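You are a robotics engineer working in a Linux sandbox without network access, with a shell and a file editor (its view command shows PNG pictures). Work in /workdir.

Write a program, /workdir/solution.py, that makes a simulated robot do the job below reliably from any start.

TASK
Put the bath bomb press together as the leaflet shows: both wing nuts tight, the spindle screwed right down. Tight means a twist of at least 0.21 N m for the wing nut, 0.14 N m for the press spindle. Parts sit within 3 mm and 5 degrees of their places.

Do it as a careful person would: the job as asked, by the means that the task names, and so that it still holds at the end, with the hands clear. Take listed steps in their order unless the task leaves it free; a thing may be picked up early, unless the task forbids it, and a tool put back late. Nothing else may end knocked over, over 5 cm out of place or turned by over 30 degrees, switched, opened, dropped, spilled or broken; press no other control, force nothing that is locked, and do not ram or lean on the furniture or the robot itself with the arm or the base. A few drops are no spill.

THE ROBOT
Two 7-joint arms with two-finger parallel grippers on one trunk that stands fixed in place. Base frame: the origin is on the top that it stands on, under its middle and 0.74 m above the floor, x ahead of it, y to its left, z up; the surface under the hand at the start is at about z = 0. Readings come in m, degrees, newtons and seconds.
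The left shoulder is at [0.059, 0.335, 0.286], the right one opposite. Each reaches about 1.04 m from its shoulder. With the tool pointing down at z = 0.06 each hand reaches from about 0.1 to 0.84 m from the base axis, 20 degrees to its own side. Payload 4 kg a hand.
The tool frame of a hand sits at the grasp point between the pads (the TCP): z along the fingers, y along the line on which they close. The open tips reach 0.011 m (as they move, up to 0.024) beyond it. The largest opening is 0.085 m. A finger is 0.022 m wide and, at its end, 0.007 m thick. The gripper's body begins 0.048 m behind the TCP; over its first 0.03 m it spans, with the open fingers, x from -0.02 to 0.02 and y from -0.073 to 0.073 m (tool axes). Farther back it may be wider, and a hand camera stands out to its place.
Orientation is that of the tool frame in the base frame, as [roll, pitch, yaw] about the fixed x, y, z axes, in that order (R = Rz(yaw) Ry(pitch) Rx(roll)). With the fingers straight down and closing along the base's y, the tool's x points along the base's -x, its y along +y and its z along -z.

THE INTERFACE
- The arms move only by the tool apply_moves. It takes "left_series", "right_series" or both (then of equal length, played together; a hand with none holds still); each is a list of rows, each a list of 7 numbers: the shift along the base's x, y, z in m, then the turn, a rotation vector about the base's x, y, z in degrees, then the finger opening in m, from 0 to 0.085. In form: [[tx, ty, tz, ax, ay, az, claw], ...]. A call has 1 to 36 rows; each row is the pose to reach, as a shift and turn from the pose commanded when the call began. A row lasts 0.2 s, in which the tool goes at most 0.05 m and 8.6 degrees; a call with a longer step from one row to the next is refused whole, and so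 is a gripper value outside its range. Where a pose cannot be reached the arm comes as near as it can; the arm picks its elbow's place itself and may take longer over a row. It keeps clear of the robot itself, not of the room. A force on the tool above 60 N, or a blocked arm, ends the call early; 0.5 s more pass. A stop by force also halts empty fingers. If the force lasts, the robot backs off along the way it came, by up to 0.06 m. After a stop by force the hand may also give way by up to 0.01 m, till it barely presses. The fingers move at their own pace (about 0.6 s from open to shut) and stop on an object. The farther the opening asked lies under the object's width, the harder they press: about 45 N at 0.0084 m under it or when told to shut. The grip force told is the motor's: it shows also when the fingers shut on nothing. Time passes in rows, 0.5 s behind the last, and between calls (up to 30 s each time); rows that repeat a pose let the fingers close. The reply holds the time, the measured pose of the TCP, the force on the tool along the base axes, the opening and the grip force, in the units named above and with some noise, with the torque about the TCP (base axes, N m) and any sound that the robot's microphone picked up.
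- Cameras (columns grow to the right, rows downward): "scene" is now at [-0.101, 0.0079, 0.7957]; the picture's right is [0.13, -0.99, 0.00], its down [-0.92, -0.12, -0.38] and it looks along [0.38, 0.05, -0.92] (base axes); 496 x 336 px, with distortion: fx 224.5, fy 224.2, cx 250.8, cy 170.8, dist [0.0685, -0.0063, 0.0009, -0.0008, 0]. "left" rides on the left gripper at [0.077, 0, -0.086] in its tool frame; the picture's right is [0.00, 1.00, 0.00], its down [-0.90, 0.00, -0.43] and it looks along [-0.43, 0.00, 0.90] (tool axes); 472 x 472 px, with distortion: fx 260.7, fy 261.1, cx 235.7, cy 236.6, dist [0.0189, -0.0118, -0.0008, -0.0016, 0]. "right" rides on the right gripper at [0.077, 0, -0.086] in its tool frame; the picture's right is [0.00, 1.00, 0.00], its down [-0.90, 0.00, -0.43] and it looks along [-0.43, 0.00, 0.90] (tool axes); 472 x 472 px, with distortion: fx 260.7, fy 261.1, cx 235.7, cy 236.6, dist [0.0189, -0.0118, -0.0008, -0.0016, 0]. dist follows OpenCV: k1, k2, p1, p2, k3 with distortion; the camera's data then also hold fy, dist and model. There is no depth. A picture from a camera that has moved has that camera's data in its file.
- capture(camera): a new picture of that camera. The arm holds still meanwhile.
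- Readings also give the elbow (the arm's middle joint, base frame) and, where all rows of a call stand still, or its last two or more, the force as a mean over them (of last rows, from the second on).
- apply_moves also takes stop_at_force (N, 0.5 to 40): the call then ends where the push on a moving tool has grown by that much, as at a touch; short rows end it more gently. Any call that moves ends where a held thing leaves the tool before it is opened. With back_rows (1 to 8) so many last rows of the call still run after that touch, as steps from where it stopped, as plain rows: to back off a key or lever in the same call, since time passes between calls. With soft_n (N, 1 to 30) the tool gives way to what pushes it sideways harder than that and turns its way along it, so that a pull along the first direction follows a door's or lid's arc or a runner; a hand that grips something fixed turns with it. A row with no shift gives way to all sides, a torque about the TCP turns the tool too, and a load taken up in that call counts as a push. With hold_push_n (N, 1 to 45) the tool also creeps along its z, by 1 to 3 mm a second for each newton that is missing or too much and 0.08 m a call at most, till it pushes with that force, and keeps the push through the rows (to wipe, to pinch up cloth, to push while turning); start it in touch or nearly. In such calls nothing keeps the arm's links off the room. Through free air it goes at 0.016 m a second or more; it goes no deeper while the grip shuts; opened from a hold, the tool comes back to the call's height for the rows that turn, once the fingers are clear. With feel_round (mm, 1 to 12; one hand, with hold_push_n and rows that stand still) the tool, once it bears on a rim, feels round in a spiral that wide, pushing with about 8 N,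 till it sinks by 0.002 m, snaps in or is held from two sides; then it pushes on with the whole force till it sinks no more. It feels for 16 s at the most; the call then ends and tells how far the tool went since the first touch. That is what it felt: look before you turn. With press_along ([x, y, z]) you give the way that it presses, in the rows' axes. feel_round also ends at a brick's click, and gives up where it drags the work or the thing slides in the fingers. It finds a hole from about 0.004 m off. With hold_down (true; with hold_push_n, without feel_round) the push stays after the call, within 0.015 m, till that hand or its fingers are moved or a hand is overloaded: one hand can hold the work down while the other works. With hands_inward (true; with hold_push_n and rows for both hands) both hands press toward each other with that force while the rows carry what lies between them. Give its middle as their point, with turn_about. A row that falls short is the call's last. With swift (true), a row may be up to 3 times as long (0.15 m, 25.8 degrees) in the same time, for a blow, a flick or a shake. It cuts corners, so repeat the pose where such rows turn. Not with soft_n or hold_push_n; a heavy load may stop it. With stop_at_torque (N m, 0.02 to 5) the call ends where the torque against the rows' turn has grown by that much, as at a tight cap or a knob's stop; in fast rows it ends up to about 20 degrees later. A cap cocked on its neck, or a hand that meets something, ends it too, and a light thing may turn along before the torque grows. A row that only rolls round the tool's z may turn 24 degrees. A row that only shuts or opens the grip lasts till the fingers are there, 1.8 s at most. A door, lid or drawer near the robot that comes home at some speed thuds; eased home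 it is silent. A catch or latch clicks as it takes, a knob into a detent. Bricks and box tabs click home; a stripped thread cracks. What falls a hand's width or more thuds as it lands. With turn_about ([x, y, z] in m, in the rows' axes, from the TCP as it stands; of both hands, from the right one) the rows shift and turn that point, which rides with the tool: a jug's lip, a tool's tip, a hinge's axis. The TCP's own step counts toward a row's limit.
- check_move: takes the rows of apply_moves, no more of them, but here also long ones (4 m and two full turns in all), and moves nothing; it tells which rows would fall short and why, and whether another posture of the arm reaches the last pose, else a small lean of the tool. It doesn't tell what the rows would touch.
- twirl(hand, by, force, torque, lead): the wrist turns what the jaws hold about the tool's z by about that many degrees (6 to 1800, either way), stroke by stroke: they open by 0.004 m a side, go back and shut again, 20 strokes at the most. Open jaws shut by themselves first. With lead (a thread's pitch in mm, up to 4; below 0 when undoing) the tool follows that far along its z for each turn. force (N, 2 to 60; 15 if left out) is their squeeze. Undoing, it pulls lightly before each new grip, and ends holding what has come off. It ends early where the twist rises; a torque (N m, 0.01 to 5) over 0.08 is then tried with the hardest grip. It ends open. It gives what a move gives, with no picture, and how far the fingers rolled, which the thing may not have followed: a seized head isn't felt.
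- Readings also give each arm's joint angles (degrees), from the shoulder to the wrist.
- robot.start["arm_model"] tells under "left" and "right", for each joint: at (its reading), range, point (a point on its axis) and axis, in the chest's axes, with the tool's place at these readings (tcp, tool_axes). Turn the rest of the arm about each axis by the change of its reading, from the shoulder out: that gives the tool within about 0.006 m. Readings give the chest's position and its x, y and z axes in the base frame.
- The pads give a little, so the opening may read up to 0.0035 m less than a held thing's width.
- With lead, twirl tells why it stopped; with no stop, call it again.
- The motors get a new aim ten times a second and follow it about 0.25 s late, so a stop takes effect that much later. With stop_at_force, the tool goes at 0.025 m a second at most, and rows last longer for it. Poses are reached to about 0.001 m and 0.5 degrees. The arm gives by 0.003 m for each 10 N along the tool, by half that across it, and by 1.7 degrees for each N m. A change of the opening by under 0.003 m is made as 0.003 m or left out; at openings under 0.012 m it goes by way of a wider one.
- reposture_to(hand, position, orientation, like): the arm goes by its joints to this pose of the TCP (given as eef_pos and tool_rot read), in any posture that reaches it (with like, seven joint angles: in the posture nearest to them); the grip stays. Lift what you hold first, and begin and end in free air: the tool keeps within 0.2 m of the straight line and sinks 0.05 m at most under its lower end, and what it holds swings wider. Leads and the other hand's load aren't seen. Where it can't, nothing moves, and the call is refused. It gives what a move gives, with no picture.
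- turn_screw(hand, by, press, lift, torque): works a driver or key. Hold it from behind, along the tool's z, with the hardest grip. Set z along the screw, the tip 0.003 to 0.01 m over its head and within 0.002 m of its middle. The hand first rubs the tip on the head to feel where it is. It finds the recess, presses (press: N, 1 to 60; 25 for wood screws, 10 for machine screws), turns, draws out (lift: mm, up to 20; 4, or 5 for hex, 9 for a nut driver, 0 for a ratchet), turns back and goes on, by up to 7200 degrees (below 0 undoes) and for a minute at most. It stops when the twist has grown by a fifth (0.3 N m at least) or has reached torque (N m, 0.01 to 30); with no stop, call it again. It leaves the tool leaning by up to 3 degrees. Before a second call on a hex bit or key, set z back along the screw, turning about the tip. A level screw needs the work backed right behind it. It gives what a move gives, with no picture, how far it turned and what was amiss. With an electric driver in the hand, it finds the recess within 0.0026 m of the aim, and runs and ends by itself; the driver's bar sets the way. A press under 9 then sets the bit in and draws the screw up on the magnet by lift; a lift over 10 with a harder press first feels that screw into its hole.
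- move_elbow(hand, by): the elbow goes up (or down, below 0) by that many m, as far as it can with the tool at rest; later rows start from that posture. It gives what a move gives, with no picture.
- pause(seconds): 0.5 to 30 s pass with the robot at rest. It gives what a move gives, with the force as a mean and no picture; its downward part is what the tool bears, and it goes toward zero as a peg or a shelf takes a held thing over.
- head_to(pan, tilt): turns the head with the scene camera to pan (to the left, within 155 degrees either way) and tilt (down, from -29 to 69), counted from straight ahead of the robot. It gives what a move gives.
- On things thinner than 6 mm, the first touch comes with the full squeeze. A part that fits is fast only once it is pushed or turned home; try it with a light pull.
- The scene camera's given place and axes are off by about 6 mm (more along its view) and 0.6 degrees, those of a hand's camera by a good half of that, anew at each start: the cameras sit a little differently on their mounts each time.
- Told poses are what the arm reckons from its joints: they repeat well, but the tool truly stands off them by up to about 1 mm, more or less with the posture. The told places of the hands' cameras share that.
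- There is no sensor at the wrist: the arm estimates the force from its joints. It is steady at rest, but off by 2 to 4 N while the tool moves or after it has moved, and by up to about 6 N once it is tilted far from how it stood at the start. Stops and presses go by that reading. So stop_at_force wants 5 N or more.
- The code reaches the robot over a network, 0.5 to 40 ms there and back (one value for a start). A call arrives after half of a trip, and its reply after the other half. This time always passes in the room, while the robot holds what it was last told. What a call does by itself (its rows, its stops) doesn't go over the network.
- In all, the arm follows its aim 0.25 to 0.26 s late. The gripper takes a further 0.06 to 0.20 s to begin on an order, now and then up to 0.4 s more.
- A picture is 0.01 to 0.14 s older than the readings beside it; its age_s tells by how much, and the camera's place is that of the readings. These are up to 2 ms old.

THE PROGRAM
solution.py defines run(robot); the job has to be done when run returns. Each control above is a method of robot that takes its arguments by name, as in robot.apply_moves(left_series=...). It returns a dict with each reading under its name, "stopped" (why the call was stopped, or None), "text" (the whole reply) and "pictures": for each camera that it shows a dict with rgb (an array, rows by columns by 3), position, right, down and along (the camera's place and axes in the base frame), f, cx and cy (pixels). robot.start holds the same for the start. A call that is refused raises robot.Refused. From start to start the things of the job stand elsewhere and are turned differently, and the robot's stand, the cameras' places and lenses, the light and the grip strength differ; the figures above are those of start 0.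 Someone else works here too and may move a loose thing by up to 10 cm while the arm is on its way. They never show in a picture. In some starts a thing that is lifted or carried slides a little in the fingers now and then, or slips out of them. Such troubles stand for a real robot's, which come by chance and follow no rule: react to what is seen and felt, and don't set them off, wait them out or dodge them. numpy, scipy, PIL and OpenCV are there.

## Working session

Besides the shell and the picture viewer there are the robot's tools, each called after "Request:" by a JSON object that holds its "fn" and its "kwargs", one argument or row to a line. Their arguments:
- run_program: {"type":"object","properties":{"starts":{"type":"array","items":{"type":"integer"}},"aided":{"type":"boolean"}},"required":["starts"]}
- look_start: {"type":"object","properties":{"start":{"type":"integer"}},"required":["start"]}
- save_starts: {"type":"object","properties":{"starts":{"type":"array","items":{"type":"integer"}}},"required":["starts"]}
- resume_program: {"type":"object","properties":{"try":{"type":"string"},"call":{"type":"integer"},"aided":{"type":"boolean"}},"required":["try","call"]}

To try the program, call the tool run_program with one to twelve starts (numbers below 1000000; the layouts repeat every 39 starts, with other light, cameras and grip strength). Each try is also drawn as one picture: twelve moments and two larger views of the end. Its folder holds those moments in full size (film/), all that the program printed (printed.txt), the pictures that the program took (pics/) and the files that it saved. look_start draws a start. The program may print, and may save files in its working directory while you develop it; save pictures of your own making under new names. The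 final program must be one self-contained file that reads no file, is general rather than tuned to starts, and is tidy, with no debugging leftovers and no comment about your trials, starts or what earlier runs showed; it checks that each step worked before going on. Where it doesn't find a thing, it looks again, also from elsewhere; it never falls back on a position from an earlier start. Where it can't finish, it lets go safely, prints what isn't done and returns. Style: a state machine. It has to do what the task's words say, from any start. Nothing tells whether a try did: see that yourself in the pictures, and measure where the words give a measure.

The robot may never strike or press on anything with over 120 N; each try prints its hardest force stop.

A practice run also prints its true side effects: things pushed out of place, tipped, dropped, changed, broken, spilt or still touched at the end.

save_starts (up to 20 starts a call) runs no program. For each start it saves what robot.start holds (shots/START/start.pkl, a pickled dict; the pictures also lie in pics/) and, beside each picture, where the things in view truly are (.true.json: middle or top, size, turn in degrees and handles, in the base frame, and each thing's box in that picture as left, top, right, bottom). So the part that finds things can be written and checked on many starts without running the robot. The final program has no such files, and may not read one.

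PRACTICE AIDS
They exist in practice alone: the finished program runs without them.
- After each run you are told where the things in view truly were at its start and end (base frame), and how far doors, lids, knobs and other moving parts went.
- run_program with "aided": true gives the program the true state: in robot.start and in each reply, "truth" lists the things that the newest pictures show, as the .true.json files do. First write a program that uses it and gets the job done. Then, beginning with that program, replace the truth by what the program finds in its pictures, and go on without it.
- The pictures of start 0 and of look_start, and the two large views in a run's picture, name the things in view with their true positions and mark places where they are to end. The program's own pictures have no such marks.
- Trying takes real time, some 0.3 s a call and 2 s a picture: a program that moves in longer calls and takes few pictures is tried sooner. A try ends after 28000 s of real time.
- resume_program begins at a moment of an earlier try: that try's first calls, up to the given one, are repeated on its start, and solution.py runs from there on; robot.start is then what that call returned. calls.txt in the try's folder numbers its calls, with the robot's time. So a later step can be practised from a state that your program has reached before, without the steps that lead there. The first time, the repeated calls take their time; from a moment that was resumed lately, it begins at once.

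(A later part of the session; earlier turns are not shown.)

```bash
cd /workdir && cat src/60_scene.py src/40_things.py src/45_parts.py
```

```text
# ---------------------------------------------------------------- what stands where

TABLE = box((-1000, 2000), (-1500, 1500), (-100, 0))
TRUNK = [cylinder(48, 0, 110), cylinder(35, 110, 900), cylinder(52, 0, 340, 59, 335), cylinder(52, 0, 340, 59, -335)]
WORKSPACE = ((60, -600), (680, 700))

# How far a fit may stray from its start: three shifts, three turns.
FLAT = (6, 6, 0.05, 0.05, 0.05, 4)
LOOSE = (5, 5, 4, 8, 8, 10)

# How many pixels a fit looks round, pass by pass, in far and in close views.
FAR = (4, 3, 2, 1.5)
CLOSE = (8, 5, 3.5, 2.5, 1.5, 1.5)


class Thing:
    def __init__(self, name, shape, p=None):
        self.name, self.shape, self.pose = name, shape, p

    @property
    def solids(self):
        return [] if self.pose is None else self.shape.at(self.pose)

    @property
    def middle(self):
        return carry(self.pose, self.shape.middle)


class Part(Thing):
    def __init__(self, name):
        super().__init__(name, KINDS[name].shape)
        self.kind, self.in_press = KINDS[name], False

    def squared(self, p):
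        """Of the poses that look like p, the most upright; a round part's y comes to lie level."""
        if self.kind.flips and p[2, 2] < 0:
            p = p @ about(self.shape.middle, X * 180)
        if self.kind.period == 0 and tilt_of(p) > 0.1:
            p = p @ spun(Z * math.degrees(math.atan2(p[2, 1], p[2, 0])))
        return p

    def come_to_rest(self, p):
        """The part's pose once it is let go at p: from a slant it rocks upright."""
        p = self.squared(p)
        if tilt_of(p) > 35:
            return p
        return pose((*p[:2, 3], carry(p, self.shape.skin)[:, 2].min()), swing_onto(p[:3, 2], Z) @ p[:3, :3])


def best_of(judged):
    return max(judged, key=lambda j: j[0], default=(0.0, None))


class Scene:
    def __init__(self):
        self.table = Thing("table", None, pose())
        self.base, self.leaflet = Thing("base", BASE), Thing("leaflet", LEAFLET)
        self.bar_board, self.die_board = Thing("bar board", BAR_BOARD), Thing("die board", DIE_BOARD)
        self.fixtures = [self.base, self.leaflet, self.bar_board, self.die_board]
        self.parts = [Part(name) for name, _ in STEPS]

    def part(self, name):
        return next(part for part in self.parts if part.name == name)

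    @property
    def wall(self):
        """The leaflet stands at the back of the table; the arms keep out of the room behind it."""
        return box((540 if self.leaflet.pose is None else self.leaflet.middle[0] + 45, 2000), (-1500, 1500), (0, 1500))

    def standing(self, without=None):
        return [*TRUNK, *(s for thing in self.fixtures + self.parts if thing is not without for s in thing.solids)]

    def solids(self, without=None):
        return [TABLE, self.wall, *self.standing(without)]

    def floors(self):
        """The level boxes on which a loose part may rest."""
        bar = self.part("cross bar")
        return [TABLE, *self.base.solids[:1], *self.bar_board.solids[:3], *self.die_board.solids[:1],
                *bar.solids[:bar.in_press]]

    def screens(self, thing, point=None):
        """The solids near a thing that may hide it."""
        return [s for s in self.standing(thing) if s.distance(thing.middle if point is None else point) < 240]

    def put_base(self, p):
        """Sets the base's pose; what sits in the press goes with it."""
        for part in self.parts:
            if part.in_press:
                part.pose = p @ inverse(self.base.pose) @ part.pose
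        self.base.pose = p

    def taken(self, part):
        """The room that the other loose parts fill."""
        return [Solid(s.frame, s.half, s.is_round)
                for other in self.parts if other is not part and not other.in_press for s in other.solids]

    def plausible(self, part, p):
        """From 1 down to 0 for a loose part at a pose where it would float or stand in something else."""
        skin = carry(p, part.shape.skin)
        grounds = [TABLE, *(s for thing in (self.base, self.bar_board, self.die_board) for s in thing.solids[:1])]
        pressed = [Solid(s.frame, s.half, s.is_round) for other in self.parts if other.in_press for s in other.solids]
        room = clearance(carry(p, part.shape.middle)[None], self.taken(part) + pressed)
        value = ramp(clearance(skin, grounds), -9, -4) * (room > 2)
        if self.bar_board.pose is not None and self.die_board.pose is not None:
            value *= 0.3 + 0.7 * ramp(clearance(skin, [TABLE, *self.standing(part)], 8), 6, 2.5)
        return value

    def judge(self, thing, start, views, spread, reaches=FAR, axes=None):
        """Fits a thing; gives how well the views bear it out, and its pose."""
        others = self.screens(thing, carry(start, thing.shape.middle))
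        found = fit(thing.shape, start, views, spread, reaches, others, axes)
        merit = found.support * thing.shape.colour_match(found.pose, views, others)
        if isinstance(thing, Part) and not thing.in_press:
            merit *= self.plausible(thing, found.pose)
        return merit, found.pose

    def best(self, thing, guesses, views, spread, reaches=FAR):
        return best_of(self.judge(thing, guess, views, spread, reaches) for guess in guesses)

    def find_fixture(self, thing, search, poses, taken, least):
        merit, p = self.best(thing, search.guesses(thing.shape, poses, 4, taken), search.views, FLAT)
        return p if merit > least else None

    def find_base(self, search):
        p = self.find_fixture(self.base, search, rests(BASE, [(0, 0)], [0], 180), self.leaflet.solids, 0.2)
        if p is not None:
            turned = self.base.pose is not None and p[:3, 0] @ self.base.pose[:3, 0] < 0
            self.put_base(p @ spun(Z * 180 * turned))
        return p is not None

    def find_board(self, board, search, last):
        """The boards look much alike: each is sought near its last place, turned much as it was.

        At first the cross bar and the platen, which lie on its rails, tell as much of the bar board.
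        """
        poses, hunch, found = rests(board.shape, [(0, 0)], [0], 360), last, None
        bar, platen = self.part("cross bar"), self.part("platen")
        if last is None and board is self.bar_board and bar.pose is not None and platen.pose is not None:
            hunch = pose(bar.middle, swing_onto(Y, unit((bar.middle - platen.middle) * [1, 1, 0])))
        if hunch is not None:
            alike = [p for p in poses if p[:3, 0] @ hunch[:3, 0] > 0.7]
            elsewhere = cylinder(2000, -50, 50, *hunch[:2, 3], bore=120)
            found = self.find_fixture(board, search, alike, [elsewhere], 0.15)
        if found is None and last is None:
            found = self.find_fixture(board, search, poses, self.bar_board.solids, 0.15)
        board.pose = last if found is None else found

    def find_part(self, part, search, hunches=(), reaches=FAR, enough=0.22):
        """The merit and pose of the best match for a part, tried in its usual ways of lying first."""
        kind, taken = part.kind, [*TRUNK, *self.leaflet.solids, *self.taken(part)]
        best = self.best(part, hunches, search.views, LOOSE, reaches)
        on_bar = [kind.seat, kind.thread.start] if kind.thread and self.part("cross bar").in_press else []
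        for ways, floors in ((kind.usual, kind.floors), (kind.fallen, (0.0, BOARD_TOP)),
                             (kind.usual + kind.fallen, (PLATE_TOP, *on_bar))):
            guesses = [guess for way in ways for guess in search.guesses(
                kind.shape, rests(kind.shape, [way], floors, kind.period), 3, taken)]
            best = best_of([best, self.best(part, guesses, search.views, LOOSE, reaches)])
            if best[0] > enough:
                break
        return best

    def find_near(self, part, views):
        """The merit and pose of a part in close views, at or round its last place."""
        at, screens = part.middle[:2], [*TRUNK, *self.base.solids, *self.leaflet.solids]
        best = self.judge(part, part.pose, views, LOOSE, CLOSE)
        for reach, enough in ((12, 0.5), (130, 0.3)):
            if best[0] < enough:
                search = Search(views, at - reach, at + reach, screens)
                best = best_of([best, self.find_part(part, search, reaches=CLOSE, enough=0.3)])
        if part.shape.radius > 80:
            slid = [best[1] @ pose(X * slide) for slide in range(-36, 37, 8)]
            best = best_of([best, self.best(part, slid, views, LOOSE, CLOSE[1:])])
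        if best[0] < 0.55:
            jolts, middle = np.random.default_rng(0).normal(size=(16, 2, 3)), carry(best[1], part.shape.middle)
            starts = [shifted(about(middle, spin * 300 / part.shape.radius) @ best[1], 3 * shift)
                      for shift, spin in jolts]
            best = best_of([best, self.best(part, starts, views, LOOSE, CLOSE[1:])])
        found = part.squared(self.rested(part, self.levelled(part, *best, views)))
        if part.shape is SPRING and tilt_of(found) > 60:
            found = SPRING.overlaid(found, views)
        return best[0], found

    def levelled(self, part, merit, p, views):
        """A pose that stands or lies exactly level, if the views bear that out about as well as p."""
        tilt = 90 * round(tilt_of(p) / 90)
        if abs(tilt - tilt_of(p)) > 400 / (np.abs(part.shape.skin[:, :2]).max() + 15):
            return p
        hinge = unit(cross(Z, p[:3, 2] + 1e-6 * X))
        start = about(carry(p, part.shape.middle), hinge * (tilt - tilt_of(p))) @ p
        spread = (5, 5, 4, 0.05, 8 if tilt == 90 else 0.05, 10)
        level = self.judge(part, start, views, spread, (3, 2, 1.5), np.stack([hinge, cross(Z, hinge), Z], 1))
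        return level[1] if level[0] > 0.85 * merit else p

    def rested(self, part, p):
        """Pictures tell a height less well than the floor on which a part rests does."""
        skin = carry(p, part.shape.skin)
        gap = height_over(skin, self.floors())
        low, high = {"spring": (-13, 13), "spindle": (0, 0)}.get(part.name, (-7, 2.5))
        return shifted(p, -Z * (gap if low < gap < high else min(0.0, skin[:, 2].min())))

    @staticmethod
    def adopt(part, merit, p):
        part.pose = part.squared(p) if merit > 0.13 else None

    def find_springs(self, springs, search):
        """Looks on the pegs first, which also tells which way round their board lies."""
        boards = [] if self.die_board.pose is None else [self.die_board.pose @ spun(Z * yaw) for yaw in (0, 180)]
        pegs = [board @ pose((*at, BOARD_TOP)) for board in boards for at in SPRING_PEGS]
        for spring in springs:
            self.adopt(spring, *self.find_part(spring, search, pegs + self.seats(spring)))
        feet = [spring.pose[:3, 3] for spring in springs if spring.pose is not None]
        self.die_board.pose = min(boards, default=None, key=lambda p: sum(
            clearance(foot[None], DIE_BOARD.at(p)[1:]) for foot in feet) - p[0, 1])

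    def seats(self, part):
        """If a part is the next to go into the press, the poses in which it may be there already."""
        kind, (name, x) = part.kind, STEPS[sum(other.in_press for other in self.parts)]
        if name != part.name or self.base.pose is None:
            return []
        ways = [(kind.seat, 0)]
        if kind.thread:
            ways = itertools.product((kind.seat + 1, kind.thread.start - 1), range(0, kind.period, 20))
        return [self.base.pose @ pose((x, 0, z), turn(Z * yaw)) for z, yaw in ways]

    def read(self, views, held=None):
        """Finds everything that is not in the press or the hand, the surest things first."""
        if self.leaflet.pose is None:
            facing = [spun(Z * yaw) for yaw in range(-120, -59, 2)]
            self.leaflet.pose = self.find_fixture(
                self.leaflet, Search(views, (380, -300), (680, 420), TRUNK), facing, [], 0.1)
        search = Search(views, *WORKSPACE, TRUNK + self.leaflet.solids)
        self.find_base(search)
        loose = [part for part in self.parts if not part.in_press and part is not held]
        boards = (self.bar_board, self.die_board)
        before = [(thing.name, thing.pose) for thing in (*loose, *boards) if thing.pose is not None]
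        for thing in (*loose, *boards):
            thing.pose = None
        for name in ("cross bar", "platen", "sleeve", "spindle", "riser ring", "upper die", "lower die", "wing nut"):
            last_seen = [p for was, p in before if was == name]
            for part in loose:
                if part.name == name:
                    self.adopt(part, *self.find_part(part, search, last_seen + self.seats(part)))
        for board in boards:
            self.find_board(board, search, dict(before).get(board.name))
        self.find_springs([part for part in loose if part.name == "spring"], search)
# ---------------------------------------------------------------- the things of the job

def drum(radius, low, high, x=0.0, y=0.0, spacing=3.0):
    """The edges of a cylinder."""
    return np.concatenate([rim(radius, low, x, y, spacing), rim(radius, high, x, y, spacing),
                           flanks(radius, low, high, x, y, spacing)])


def patch(xs, ys, z):
    return [(x, y, z) for x in xs for y in ys]


POSTS, RAILS = (-70.0, 70.0), (-45.0, 45.0)
PLATE_TOP, PIN_TOP, SHOULDER, BAR_TOP, STUD_TOP = 16.0, 43.0, 142.0, 156.0, 169.0
BOARD_TOP, RAIL_TOP, BLOCK_TOP, PEG_TOP = 8.0, 20.0, 42.0, 36.0
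BLOCK, SPRING_PEGS, NUT_PEGS = (65.0, 63.0), ((0.0, 45.0), (-75.0, 45.0)), ((-85.0, 63.0), (-20.0, 63.0))

BASE = Shape(
    [box((-95, 95), (-55, 55), (0, PLATE_TOP - 1)), cylinder(4, PLATE_TOP, PIN_TOP),
     *(cylinder(6, PLATE_TOP, SHOULDER, x) for x in POSTS),
     *(cylinder(3, SHOULDER, STUD_TOP, x) for x in POSTS)],
    [oblong(95, 55, PLATE_TOP - 1), flanks(4, 19, 39, spacing=2),
     *(flanks(5.9, 20, 139, x, spacing=5) for x in POSTS), *(rim(5.6, SHOULDER - 0.2, x) for x in POSTS),
     *(flanks(2.9, 146, 166, x, spacing=1.5) for x in POSTS)],
    "teal", patch((-85, -40, 40, 85), (-44, -20, 20, 44), PLATE_TOP))

BOARD_MARKS = patch((-110, -55, 0, 55, 110), (-80, 0, 80), BOARD_TOP)
DIE_BOARD = Shape(
    [box((-120, 120), (-90, 90), (0, BOARD_TOP)), *(cylinder(5, BOARD_TOP, PEG_TOP, *at) for at in SPRING_PEGS)],
    [oblong(120, 90, BOARD_TOP, spacing=8)], "wood", BOARD_MARKS)
BAR_BOARD = Shape(
    [box((-120, 120), (-90, 90), (0, BOARD_TOP)),
     *(box((x - 5, x + 5), (-87, 32), (BOARD_TOP, RAIL_TOP)) for x in RAILS),
     *(cylinder(2.5, BOARD_TOP, 17, *at) for at in NUT_PEGS),
     box((BLOCK[0] - 18, BLOCK[0] + 18), (BLOCK[1] - 18, BLOCK[1] + 18), (BOARD_TOP, BLOCK_TOP))],
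    [oblong(120, 90, BOARD_TOP, spacing=10), oblong(18, 18, BLOCK_TOP, *BLOCK, spacing=3),
     rim(6.8, BLOCK_TOP, *BLOCK, spacing=1.5)], "wood", BOARD_MARKS)

BLOCK_FACE = Shape(
    BAR_BOARD.solids[-1:],
    [oblong(18, 18, BLOCK_TOP, *BLOCK, spacing=2), rim(6.8, BLOCK_TOP, *BLOCK, spacing=1.2)],
    "wood", patch((BLOCK[0] - 12, BLOCK[0] + 12), (BLOCK[1] - 12, BLOCK[1] + 12), BLOCK_TOP))

SHEET = pose((0, -97, 0), turn(X * 60.5))
LEAFLET = Shape(
    [box((-210, 210), (0, 303), (-6, 0)).at(SHEET), box((-210, 210), (45, 97), (0, 250))],
    [stroke(carry(SHEET, corners), 8) for corners in (
        [(-210, 100, 0), (-210, 3, 0), (210, 3, 0), (210, 100, 0)],
        [(106, 25, 0), (198, 25, 0), (198, 77, 0), (106, 77, 0), (106, 25, 0)])],
    "teal", carry(SHEET, patch((115, 135, 170, 190), (32, 70), 0) + patch((-168, -135, -68, -35, 28, 72), (30,), 0)
                  + patch((-170, -70, 30, 130), (120,), 0)))

RING = Shape([cylinder(29, 0, 14, bore=5.2)], [drum(28.6, 0, 14), rim(5.4, 14, spacing=1.5)],
             "dark", np.r_[circle(14, 13, 5), circle(24, 13, 10)])
LOWER_DIE = Shape([cylinder(24, 0, 38)], [rim(23.8, 0), flanks(23.9, 0, 37), rim(22, 38, spacing=1.5), rim(24, 37.3)],
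                  "steel", np.r_[circle(9, 38, 4), circle(19, 38, 8)])
SLEEVE = Shape([cylinder(28, 0, 62, bore=25)], [drum(27.9, 0, 62), rim(25.3, 62), rim(25.3, 0)],
               "yellow", np.r_[circle(26, 31, 10), circle(26, 54, 10)])
UPPER_DIE = Shape([cylinder(24, 0, 29), cylinder(9, 29, 48)],
                  [drum(23.9, 0, 29), rim(8.8, 47.5, spacing=1.3), flanks(9, 31, 46, spacing=1.3)],
                  "steel", np.r_[circle(4, 48, 3), circle(17, 29, 8)])
SPRING = Coil([cylinder(9.7, 0, 102, bore=7.5)],
              [flanks(9.4, 2, 100, spacing=2.5), rim(9.6, 1.2, spacing=2), rim(9.6, 100.8, spacing=1.5)],
              "wire", [(6 * math.cos(z), 6 * math.sin(z), z) for z in range(1, 102, 4)])
PLATEN = Shape([box((-85, 85), (-20, 20), (0, 8))],
               [oblong(85, 19.9, 8), oblong(85, 19.9, 0, spacing=10), *(rim(6.65, 8, x, spacing=1.5) for x in POSTS)],
               "steel", patch((-55, -28, 0, 28, 55), (-12, 12), 8))
CROSS_BAR = Shape([box((-85, 85), (-15, 15), (0, 14)), cylinder(12, 14, 18)],
                  [oblong(85, 14.9, 14), oblong(85, 14.9, 0, spacing=10), rim(12, 17.8, spacing=2),
                   rim(6.25, 18, spacing=1.5), *(rim(3.4, 14, x, spacing=1.1) for x in POSTS)],
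                  "teal", patch((-80, -55, -40, -25, 25, 40, 55, 80), (-7, 7), 11))

HUB, WING_THICKNESS = 9.4, 2.6
WING = [(7, 2.7), (11.5, 5), (14.5, 8), (16.3, 11.5), (16.6, 14.5), (16, 17.5), (14.3, 19.3), (12, 19.6),
        (9.7, 18.3), (8.2, 14.7), (6.3, 9.5)]
WING_NUT = Shape(
    [cylinder(7, 0, HUB),
     *(box((-3.6, 3.6), (-1.5, 1.5), (-7.5, 7.5)).at(pose((side * 11.4, 0, 11.7), turn(Y * side * 18)))
       for side in (-1, 1))],
    [drum(7, 0, HUB, spacing=1.5), rim(3, HUB),
     *(stroke([(side * x, y, z) for x, z in WING], 1.8) for side in (-1, 1) for y in (-1.3, 1.3))],
    "brass", [(side * x, 0, z) for x, z in ((3, 3), (4, 7), (10, 7), (12, 11), (13, 16)) for side in (-1, 1)])

LOBES = circle(19, 0, 6)[:, :2]
STAR = [(21.3 + 2.7 * math.cos(6 * a)) * np.array([math.cos(a), math.sin(a)]) for a in np.radians(range(0, 361, 6))]
SPINDLE = Shape(
    [cylinder(5.8, 0, 60), cylinder(10, 32, 37), cylinder(18.4, 60, 76), *(cylinder(4.6, 60, 76, *at) for at in LOBES)],
    [flanks(5.6, 4, 31, spacing=2), rim(4, 0), drum(10, 32, 37), flanks(6, 38, 59, spacing=2),
     *(stroke([(*at, z) for at in STAR]) for z in (60.3, 75.7)), *(flanks(5, 61, 75, *at) for at in LOBES)],
    "dark", np.r_[circle(8, 70, 3), circle(17, 69, 6)])
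# ---------------------------------------------------------------- the parts and their places in the press

class Grip(typing.NamedTuple):
    """The pads take a part on both sides of a point of its axis."""
    height: float
    width: float
    yaws: tuple
    depth: float  # how far the fingertips reach past that point
    spare: float  # and how much of that may be given up

    def tool(self, yaw, pitch):
        """The tool's pose in the part's frame."""
        return (pose(Z * self.height, turn(Z * yaw) @ turn(Y * pitch) @ pointing_down(0))
                @ pose(Z * (self.depth - tip_reach(self.width))))


class Thread(typing.NamedTuple):
    start: float  # the height of the part's foot where the thread takes
    pitch: float
    opening: float  # that lets the fingers pass round the part
    heave: float  # the turn with which the hand tries whether it is tight
    tight: float  # N m; the job asks for that much at least


class Kind(typing.NamedTuple):
    """A kind of part and how it goes into the press; heights are of its foot over the base's."""
    shape: Shape
    grips: tuple
    entry: float  # where it first meets the press
    seat: float
    period: int = 0  # the turn after which it looks the same, 0 if it is round
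    flips: bool = False  # whether it is the same upside down
    usual: tuple = ((0, 0),)  # tilt and roll of the ways in which it is likely to lie
    fallen: tuple = ()  # and of those after a fall
    floors: tuple = (0.0, BOARD_TOP)
    drop: float = 0.0  # how far above its seat it is let go
    guide: str = None  # the part that it has to be lined up with, if not the base
    thread: Thread = None


ALL_ROUND = tuple(range(0, 360, 20))
ON_AN_EDGE = ((0, 0), (13, 0))
KINDS = {
    "riser ring": Kind(RING, (Grip(7, 58, ALL_ROUND, 5, 6),), PIN_TOP, 16, flips=True,
                       usual=ON_AN_EDGE, fallen=((30, 0), (90, 0))),
    "lower die": Kind(LOWER_DIE, (Grip(21, 48, ALL_ROUND, 13, 7),), PIN_TOP, 30,
                      usual=ON_AN_EDGE, fallen=((90, 0), (180, 0))),
    "sleeve": Kind(SLEEVE, (Grip(44, 56, ALL_ROUND, 15, 9),), 68, 30, flips=True,
                   usual=ON_AN_EDGE, fallen=((90, 0),), guide="lower die"),
    "upper die": Kind(UPPER_DIE, (Grip(40, 18, ALL_ROUND, 8.5, 6), Grip(16, 48, ALL_ROUND, 10, 6)), 92, 68,
                      usual=ON_AN_EDGE, fallen=((90, 0), (130, 0), (180, 0)), guide="sleeve"),
    "spring": Kind(SPRING, (Grip(84, 20, ALL_ROUND, 12, 9),), STUD_TOP, 16, flips=True, fallen=((90, 0),), drop=17),
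    "platen": Kind(PLATEN, (Grip(4, 40, (0, 180), 10, 10),), STUD_TOP, 118, 180, flips=True,
                   floors=(RAIL_TOP, 0.0)),
    "cross bar": Kind(CROSS_BAR, (Grip(7, 30, (0, 180), 11, 9),), STUD_TOP, SHOULDER, 180,
                      floors=(RAIL_TOP, 0.0)),
    "wing nut": Kind(WING_NUT, (Grip(5, 14, (0, 180), 3, 2),), STUD_TOP, BAR_TOP, 180,
                     usual=((0, 0), (90, 0), (90, 15), (90, -15), (116, 0)), thread=Thread(162, 1, 44, 6, 0.21)),
    "spindle": Kind(SPINDLE, (Grip(68, 41, tuple(range(0, 360, 60)), 13, 9),
                              Grip(68, 48, tuple(range(30, 360, 60)), 13, 8)),
                    160, 126.5, 60, usual=((0, 0), (90, 0), (76, 0)), fallen=((180, 0), (90, 30), (76, 30)),
                    guide="cross bar", thread=Thread(136.5, 1.75, 64, 2, 0.14))}

# The leaflet's steps: the part and its place along the base.
STEPS = (("riser ring", 0.0), ("lower die", 0.0), ("sleeve", 0.0), ("upper die", 0.0),
         *(("spring", x) for x in POSTS), ("platen", 0.0), ("cross bar", 0.0),
         *(("wing nut", x) for x in POSTS), ("spindle", 0.0))


def rests(shape, ways, floors, period):
    """Poses in which a shape rests on the floors, turned in steps that the search can tell apart."""
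    step = np.clip(400 / np.abs(shape.skin[:, :2]).max(), 3.0, 15.0)
    poses = []
    for tilt, roll in ways:
        lying = spun(X * tilt) @ spun(Z * roll)
        low = carry(lying, shape.skin)[:, 2].min()
        if tilt % 180:
            yaws = np.arange(0, 360, 45 if tilt < 45 else min(step, 10))
        else:
            yaws = np.arange(0, period or 1, step)
        poses += [shifted(spun(Z * yaw) @ lying, Z * (floor - low)) for yaw in yaws for floor in floors]
    return poses
```

```bash
cd /workdir && cat src/50_arm.py && cat src/34_search.py && cat dev/ed.py
```

```text
# ---------------------------------------------------------------- moving an arm

JOINT_SLACK = 3.0


class Setback(Exception):
    """A step did not go as it should; the state machine looks again and retries."""


def rows_of(poses, start, opening):
    """Rows for the poses; their turns go on past a half turn without a jump."""
    rows, last = [], np.zeros(3)
    for p in poses:
        vector = turn_of(p[:3, :3] @ start[:3, :3].T)
        last = min(vector, vector - 360 * unit(vector), key=lambda v: np.linalg.norm(v - last))
        rows.append([*((p[:3, 3] - start[:3, 3]) / 1000).tolist(), *last.tolist(), opening / 1000])
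    return rows


def paced(corners, step):
    """The way through the corners as rows no longer than step."""
    fine = [p for pair in itertools.pairwise(corners) for p in line(*pair, step / 4, 2.0)]
    kept = [corners[0]]
    for here, after in itertools.pairwise(fine):
        distance, swing = apart(after, kept[-1])
        if distance > step or swing > 8.0:
            kept.append(here)
    return [*kept[1:], corners[-1]]


class Arm:
    def __init__(self, rig, side):
        self.rig, self.side = rig, side
        start = rig.robot.start
        chest = pose(1000 * np.array(start["chest position"]), np.array(start["chest axes"]).T)
        self.chain = Chain(start["arm_model"][side], chest)
        self.outward = 1.0 if side == "left" else -1.0
        self.home = pose((300, self.outward * 540, 330), pointing_down(self.outward * 50))
        self.opening = FULL_OPENING
        self.mount = self.white = None

    def reading(self, name):
        return np.array(self.rig.readings[f"{self.side}_{name}"], float)

    @property
    def pose(self):
        axes = Rotation.from_euler("xyz", self.reading("tool_rot"), degrees=True).as_matrix()
        return pose(1000 * self.reading("eef_pos"), axes)

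    @property
    def width(self):
        return 1000 * float(self.reading("gripper_width"))

    @property
    def solids(self):
        tool, elbow = self.pose, 1000 * self.reading("elbow")
        wrist = tool[:3, 3] - self.chain.hand * tool[:3, 2]
        hand = [solid.at(tool) for solid in finger_solids(self.width) + BODY_SOLIDS]
        return [*hand, rod(wrist, elbow, 55), rod(elbow, self.chain.shoulder, 55)]

    def snap(self):
        return self.rig.robot.capture(camera=self.side)["pictures"][self.side], self.pose, self.width

    def calibrate(self, snaps):
        """Learns the camera's place and colour cast from pictures taken with the fingers open."""
        pictures = [picture for picture, _, _ in snaps]
        self.mount = true_mount(pictures, inverse(snaps[0][1]) @ told_camera(pictures[0]))
        self.white = np.median([white_of(picture) for picture in pictures], 0)

    def view(self, snap=None):
        picture, tool, width = snap or self.snap()
        blinds = [solid.at(tool) for solid in finger_solids(width) + BODY_SOLIDS[:2]]
        return View(picture, tool @ self.mount, self.white, blinds)

    def play(self, poses, **options):
        """Goes through the poses, one a row; tells why it stopped, if it did."""
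        aim = self.pose
        while poses:
            rows = rows_of(poses[:36], aim, self.opening)
            stopped = self.rig.call("apply_moves", **{self.side + "_series": rows}, **options)
            if stopped:
                return stopped
            aim, poses = poses[:36][-1], poses[36:]
        return None

    def move(self, goal, step=20.0, **options):
        return self.play(line(self.pose, goal, step), **options)

    def feel(self, goal, step, force):
        """Goes toward the goal until something stands firmly in the way; tells how far it is short."""
        for _ in range(4):
            start = self.pose
            stopped = self.play(line(start, goal, step), stop_at_force=force)
            if not stopped or apart(self.pose, goal)[0] < 3 or apart(self.pose, start)[0] < 2:
                break
        return apart(self.pose, goal)[0]

    def settle(self, goal):
        """Takes up the error that a move leaves; the joints move in small jerks, so it may take a few goes."""
        for _ in range(4):
            error = (self.pose - goal)[:3, 3]
            if np.linalg.norm(error * [1, 1, 0.3]) < 0.4 and apart(self.pose, goal)[1] < 0.5:
                return
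            self.play(line(self.pose, goal, 8.0))

    def set_opening(self, opening):
        self.opening = float(np.clip(opening, 0, FULL_OPENING))
        self.play([self.pose])

    def let_go(self, opening):
        """Opens the fingers; gives the force and the twist about the vertical that they bore."""
        force, torque = self.reading("force"), self.reading("ft_torque")
        self.set_opening(opening)
        return force - self.reading("force"), float((torque - self.reading("ft_torque"))[2])

    def can_play(self, poses):
        every = math.ceil(len(poses) / 36)
        rows = rows_of(poses[::-1][::every][::-1], self.pose, self.opening)
        try:
            reply = self.rig.robot.check_move(**{self.side + "_series": rows})
        except self.rig.robot.Refused:
            return False
        return "short" not in reply["text"]

    def slack(self, tools, solids=()):
        """The degrees that the joints have to spare on the way through the poses; below 0 if none."""
        least, last = 90.0, None
        for tool in tools:
            solved = self.chain.solve(tool)
            if solved is None or (last is not None and np.abs(solved[0] - last).max() > 120):
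                return -1.0
            last, elbow, wrist = solved
            least = min(least, self.chain.slack(last) - JOINT_SLACK)
            if least < 0 or clearance(np.linspace(elbow, wrist, 8), solids, 70) < 60:
                return -1.0
        return least

    def effort(self, a, b):
        """The most that a joint has to turn between two poses."""
        solved = [self.chain.solve(p) for p in (a, b)]
        return np.abs(solved[0][0] - solved[1][0]).max() if all(solved) else 360.0

    def swings(self, goal):
        """The turns about the vertical that take the hand to the goal within its last joint's range."""
        start = self.pose
        bearings = [math.degrees(math.atan2(*(p[:3, 3] - self.chain.hand * p[:3, 2] - self.chain.shoulder)[1::-1]))
                    for p in (start, goal)]
        joint_now, last_joint = (-self.chain.signs[6] * joints[6]
                                 for joints in (self.reading("joint angles"), self.chain.solve(goal)[0]))
        likely = wrap(bearings[1] - bearings[0]) + last_joint - joint_now
        swing = likely + wrap(lean_and_yaw(goal)[1] - lean_and_yaw(start)[1] - likely)
        return [swing] if abs(last_joint) < 135 else [swing, swing - math.copysign(360, last_joint)]

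    def at_ease(self, tool):
        """Whether the arm reaches a pose with its elbow still bent."""
        solved = self.chain.solve(tool)
        return solved is not None and solved[0][3] > 18

    def lifted(self, tool, height):
        """The pose raised to a height, or as near to it as the arm reaches with ease."""
        raised = (shifted(tool, Z * lift) for lift in np.arange(height - tool[2, 3], 0, -15))
        return next(filter(self.at_ease, raised), tool)

    def rounded(self, places, shares):
        """A straight way, bent outward where it cuts near the shoulder: there the upper arm would twist."""
        out = (places - self.chain.shoulder) * [1, 1, 0]
        reach = np.linalg.norm(out, axis=1)
        least = np.minimum(reach[0] + shares * (reach[-1] - reach[0]), 380)
        return places + unit(out) * np.maximum(least - reach, 0)[:, None]

    def routes(self, goal, swing, solids, load):
        """Clear ways to the goal, lowest first: up, across and down."""
        opening = max(self.opening, self.width)

        def gap(tool):
            hand = hand_gap(tool, opening, solids)
            return hand if load is None else min(hand, clearance(carry(tool, load), solids, 25) + 8)

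        start = self.pose
        (lean, yaw), (last_lean, _) = lean_and_yaw(start), lean_and_yaw(goal)
        count = max((abs(swing) + np.linalg.norm(last_lean - lean)) / 20, apart(start, goal)[0] / 70)
        shares = np.linspace(0, 1, 2 + int(count))
        axes = [pointing_down(yaw + share * swing) for share in shares]
        margin = min(18.0, gap(start) - 1.5, gap(goal) - 1.5)
        heights = np.arange(min(start[2, 3], goal[2, 3]), 460, 30)
        for style, height in itertools.product(("round", "direct", "upright", "by the middle"), heights):
            a, b = self.lifted(start, height), self.lifted(goal, height)
            places = a[:3, 3] + np.outer(shares, (b - a)[:3, 3])
            if style == "round":
                places = self.rounded(places, shares)
            if style == "by the middle":
                places[:] = (340, np.clip(a[1, 3] + b[1, 3], -400, 400) / 3, height)
            leans = (lean + np.outer(shares, last_lean - lean)) * (style in ("round", "direct"))
            across = [pose(place, turn(slant) @ r) for place, slant, r in zip(places, leans, axes)]
            corners = [start, a, *across, b, goal]
            way = paced(corners, 14.0)
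            ends = [min(apart(p, start)[0], apart(p, goal)[0]) for p in way]
            if self.keeps_posture(way) and all(gap(p) >= min(18.0, max(margin, end / 6)) for p, end in zip(way, ends)):
                yield corners

    def keeps_posture(self, way):
        """Whether the poses are in reach, and the wrist nowhere so straight that it might flip over."""
        solved = list(map(self.chain.solve, way))
        if not all(solved):
            return False
        bends = [joints[5] for joints, _, _ in solved]
        return min(bends) > min(25, bends[0] - 4, bends[-1] - 4)

    def travel(self, goal, solids, then=(), load=None):
        """Goes round the solids to the goal, in a posture that also serves the poses after it."""
        if self.chain.solve(goal) is None:
            raise Setback(f"the {self.side} arm cannot reach its goal")
        if self.reading("joint angles")[5] < 0:
            self.unwind()
        choices = (itertools.islice(self.routes(goal, swing, solids, load), 0, 9, 2) for swing in self.swings(goal))
        for corners in itertools.chain.from_iterable(choices):
            way = paced(corners, 40.0 if load is None else 28.0)
            if self.can_play([*way, *then]):
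                self.play(way)
                break
        else:
            self.detour(goal, then)
        sag = self.chain.solve(goal)[1][2] - 1000 * self.reading("elbow")[2]
        if sag > 15:
            self.rig.call("move_elbow", hand=self.side, by=sag / 1000)
        if load is None and abs(self.reading("joint angles")[2]) > 110:
            self.detour(goal, then)
        distance, swing = apart(self.pose, goal)
        if distance > 5 or swing > 3:
            raise Setback(f"the {self.side} arm did not arrive")

    def climb(self, tool, height):
        """The corners of a way up from a pose: straight up, then in toward the shoulder if the arm is too short."""
        top = shifted(tool, Z * max(0.0, height - tool[2, 3]))
        inward = unit((self.chain.shoulder - tool[:3, 3]) * [1, 1, 0])
        drawn_in = (shifted(top, inward * pull) for pull in range(0, 300, 15))
        return [tool, self.lifted(tool, height), next(filter(self.at_ease, drawn_in), top)]

    def rise(self, height=360):
        """Goes up, clear of all that is on the table; tells whether it got there."""
        self.play(paced(self.climb(self.pose, height), 30.0))
        return self.pose[2, 3] > height - 30

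    def reposture(self, joints):
        """Goes by the joints, if the robot finds a way."""
        tool = self.chain.tool(joints)
        angles = Rotation.from_matrix(tool[:3, :3]).as_euler("xyz", degrees=True)
        with contextlib.suppress(Setback):
            self.rig.call("reposture_to", hand=self.side, position=(tool[:3, 3] / 1000).tolist(),
                          orientation=angles.tolist(), like=list(map(float, joints)))

    def unwind(self):
        """Turns a wrist that has flipped over the right way round again, stretched out high over the table."""
        if self.rise():
            now = self.reading("joint angles")
            for lower in ((125, np.clip(now[4], -165, 165), -12, now[6]), (125, 0, 12, 0), (108, 0, 52, 0)):
                self.reposture((45, -15, 0, *lower))

    def detour(self, goal, then):
        """Changes the posture high above the work, then comes down to the goal."""
        _, over, above = self.climb(goal, 360)
        solved = self.chain.solve(above)
        if solved and self.rise():
            self.reposture(solved[0])
            way = paced([self.pose, over, goal], 28.0)
            if apart(self.pose, above)[0] < 30 and self.can_play([*way, *then]):
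                self.play(way)


class Rig:
    """The robot, with its newest readings."""

    def __init__(self, robot):
        self.robot, self.readings = robot, robot.start
        self.arms = (Arm(self, "left"), Arm(self, "right"))

    def other(self, arm):
        return self.arms[arm is self.arms[0]]

    def call(self, name, **arguments):
        try:
            self.readings = getattr(self.robot, name)(**arguments)
        except self.robot.Refused as refusal:
            raise Setback(f"{name} was refused: {refusal}") from refusal
        return self.readings["stopped"]
# ---------------------------------------------------------------- searching the table

class Search:
    """What several views show on level planes over a stretch of the table.

    A thing's edges and colour agree between the views only on the planes where they truly lie.
    """

    CELL, LEVEL, BORDER = 2.0, 4.0, 20

    def __init__(self, views, low, high, screens):
        self.views, self.screens = views, screens
        self.corner = np.array(low, float) - self.CELL * self.BORDER
        coarse = np.ceil(((np.array(high) - low) / self.CELL + 2 * self.BORDER) / 4).astype(int)
        self.shape = tuple(4 * coarse)
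        steps = [self.corner[k] + self.CELL * (4 * np.arange(coarse[k]) + 1.5) for k in (0, 1)]
        self.lattice = np.stack(np.meshgrid(*steps, [0.0], indexing="ij"), -1)[:, :, 0]
        self.planes = {}

    def plane(self, level, hue):
        """A hue on one plane; for no hue the edges, as a vector at twice their normal's angle."""
        if (level, hue) not in self.planes:
            total, weights = 0.0, 0.4
            points = self.lattice + Z * level * self.LEVEL
            for view in self.views:
                pixels = view.project(points)
                weight = view.free(pixels) * ramp(unit(view.eye - points)[..., 2], 0.55, 0.85)
                for solid in self.screens:
                    weight[weight > 0] *= ~solid.hides(points[weight > 0], view.eye)
                pixels, weight = (cv2.resize(a.astype(np.float32), self.shape[::-1]) for a in (pixels, weight))
                image = cv2.remap(view.hue(hue) if hue else view.rgb, pixels, None, cv2.INTER_LINEAR)
                total = total + weight * (image if hue else self.edge_field(image))
                weights = weights + weight
            self.planes[level, hue] = np.round(127 * total / weights).astype(np.int8)
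        return self.planes[level, hue]

    @staticmethod
    def edge_field(image):
        def mean(a):
            return cv2.transform(a, np.full((1, 3), 1 / 3))

        dx, dy = cv2.Sobel(image, -1, 0, 1, scale=0.25), cv2.Sobel(image, -1, 1, 0, scale=0.25)
        xx, yy, xy = mean(dx * dx), mean(dy * dy), mean(dx * dy)
        strength = xx + yy + (0.09 * (mean(image) + 0.25)) ** 2
        return np.stack([cv2.GaussianBlur(a / strength, (0, 0), 0.8) for a in (xx - yy, 2 * xy)])

    def gather(self, cells, points, hue):
        """The planes' values under the points, set off from each cell."""
        offsets = np.round(points[:, :2] / self.CELL).astype(int) @ [self.shape[1], 1]
        for offset, height in zip(offsets, points[:, 2]):
            plane = self.plane(round(height / self.LEVEL), hue)
            yield plane.reshape(*plane.shape[:-2], -1).take(cells + offset, axis=-1, mode="clip")

    def likely_cells(self, shape, p):
        """Every other cell round which the shape's hue shows, and some edge."""
        marks = carry(p, shape.marks)
        level = round(marks[:, 2].mean() / self.LEVEL)
        spread = max(2.0, np.abs(marks[:, :2]).mean() / self.CELL)
        coloured = cv2.GaussianBlur(self.plane(level, shape.hue).astype(np.float32), (0, 0), spread)
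        busy = cv2.GaussianBlur(np.hypot(*self.plane(level, None).astype(np.float32)), (0, 0), spread)
        likely = np.zeros(self.shape, bool)
        inner = (slice(self.BORDER, -self.BORDER, 2),) * 2
        likely[inner] = ((coloured > 6) & (busy > 4))[inner]
        return np.flatnonzero(likely)

    def guesses(self, shape, rests, count, taken):
        """The likeliest poses of a shape that rests in one of the ways, outside the taken solids."""
        centre = shape.marks.mean(0)
        rests = [shifted(p, -carry(p, centre) * [1, 1, 0]) for p in rests]
        cells = functools.reduce(np.union1d, (self.likely_cells(shape, p) for p in (rests[0], rests[-1])))
        places = self.corner + self.CELL * np.stack(np.unravel_index(cells, self.shape), 1)
        for solid in taken:
            vacant = solid.distance(np.c_[places, np.full(len(cells), carry(rests[0], centre)[2])]) > 3
            cells, places = cells[vacant], places[vacant]
        best, which = np.zeros(len(cells)), np.zeros(len(cells), int)
        for index, p in enumerate(rests):
            points, tangents = shape.plan(p)
            double = 2 * np.arctan2(tangents[:, 1], tangents[:, 0])
            wanted = -np.stack([np.cos(double), np.sin(double)], 1).astype(np.float32)
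            edges = sum(w @ values for w, values in zip(wanted, self.gather(cells, points, None)))
            colour = sum(v.astype(np.float32) for v in self.gather(cells, carry(p, shape.marks), shape.hue))
            score = np.maximum(edges / len(points) + 10, 0) * colour / len(shape.marks)
            which[score > best] = index
            best = np.maximum(best, score)
        found = []
        while len(found) < count and best.any():
            top = best.argmax()
            found.append(shifted(rests[which[top]], [*places[top], 0]))
            best[np.linalg.norm(places - places[top], axis=1) < 18] = 0
        return found
def sub(path,old,new):
    s=open(path).read(); assert s.count(old)==1,(path,old[:50],s.count(old)); open(path,'w').write(s.replace(old,new))
def between(path,a,b,new):
    s=open(path).read(); i=s.index(a); j=s.index(b,i) if b else len(s); open(path,'w').write(s[:i]+new+s[j:])
J,P,K,S,A,V,T,G,H=['/workdir/src/'+f+'.py' for f in('80_job','70_plans','45_parts','60_scene','50_arm','30_vision','40_things','10_geometry','20_hand')]
```

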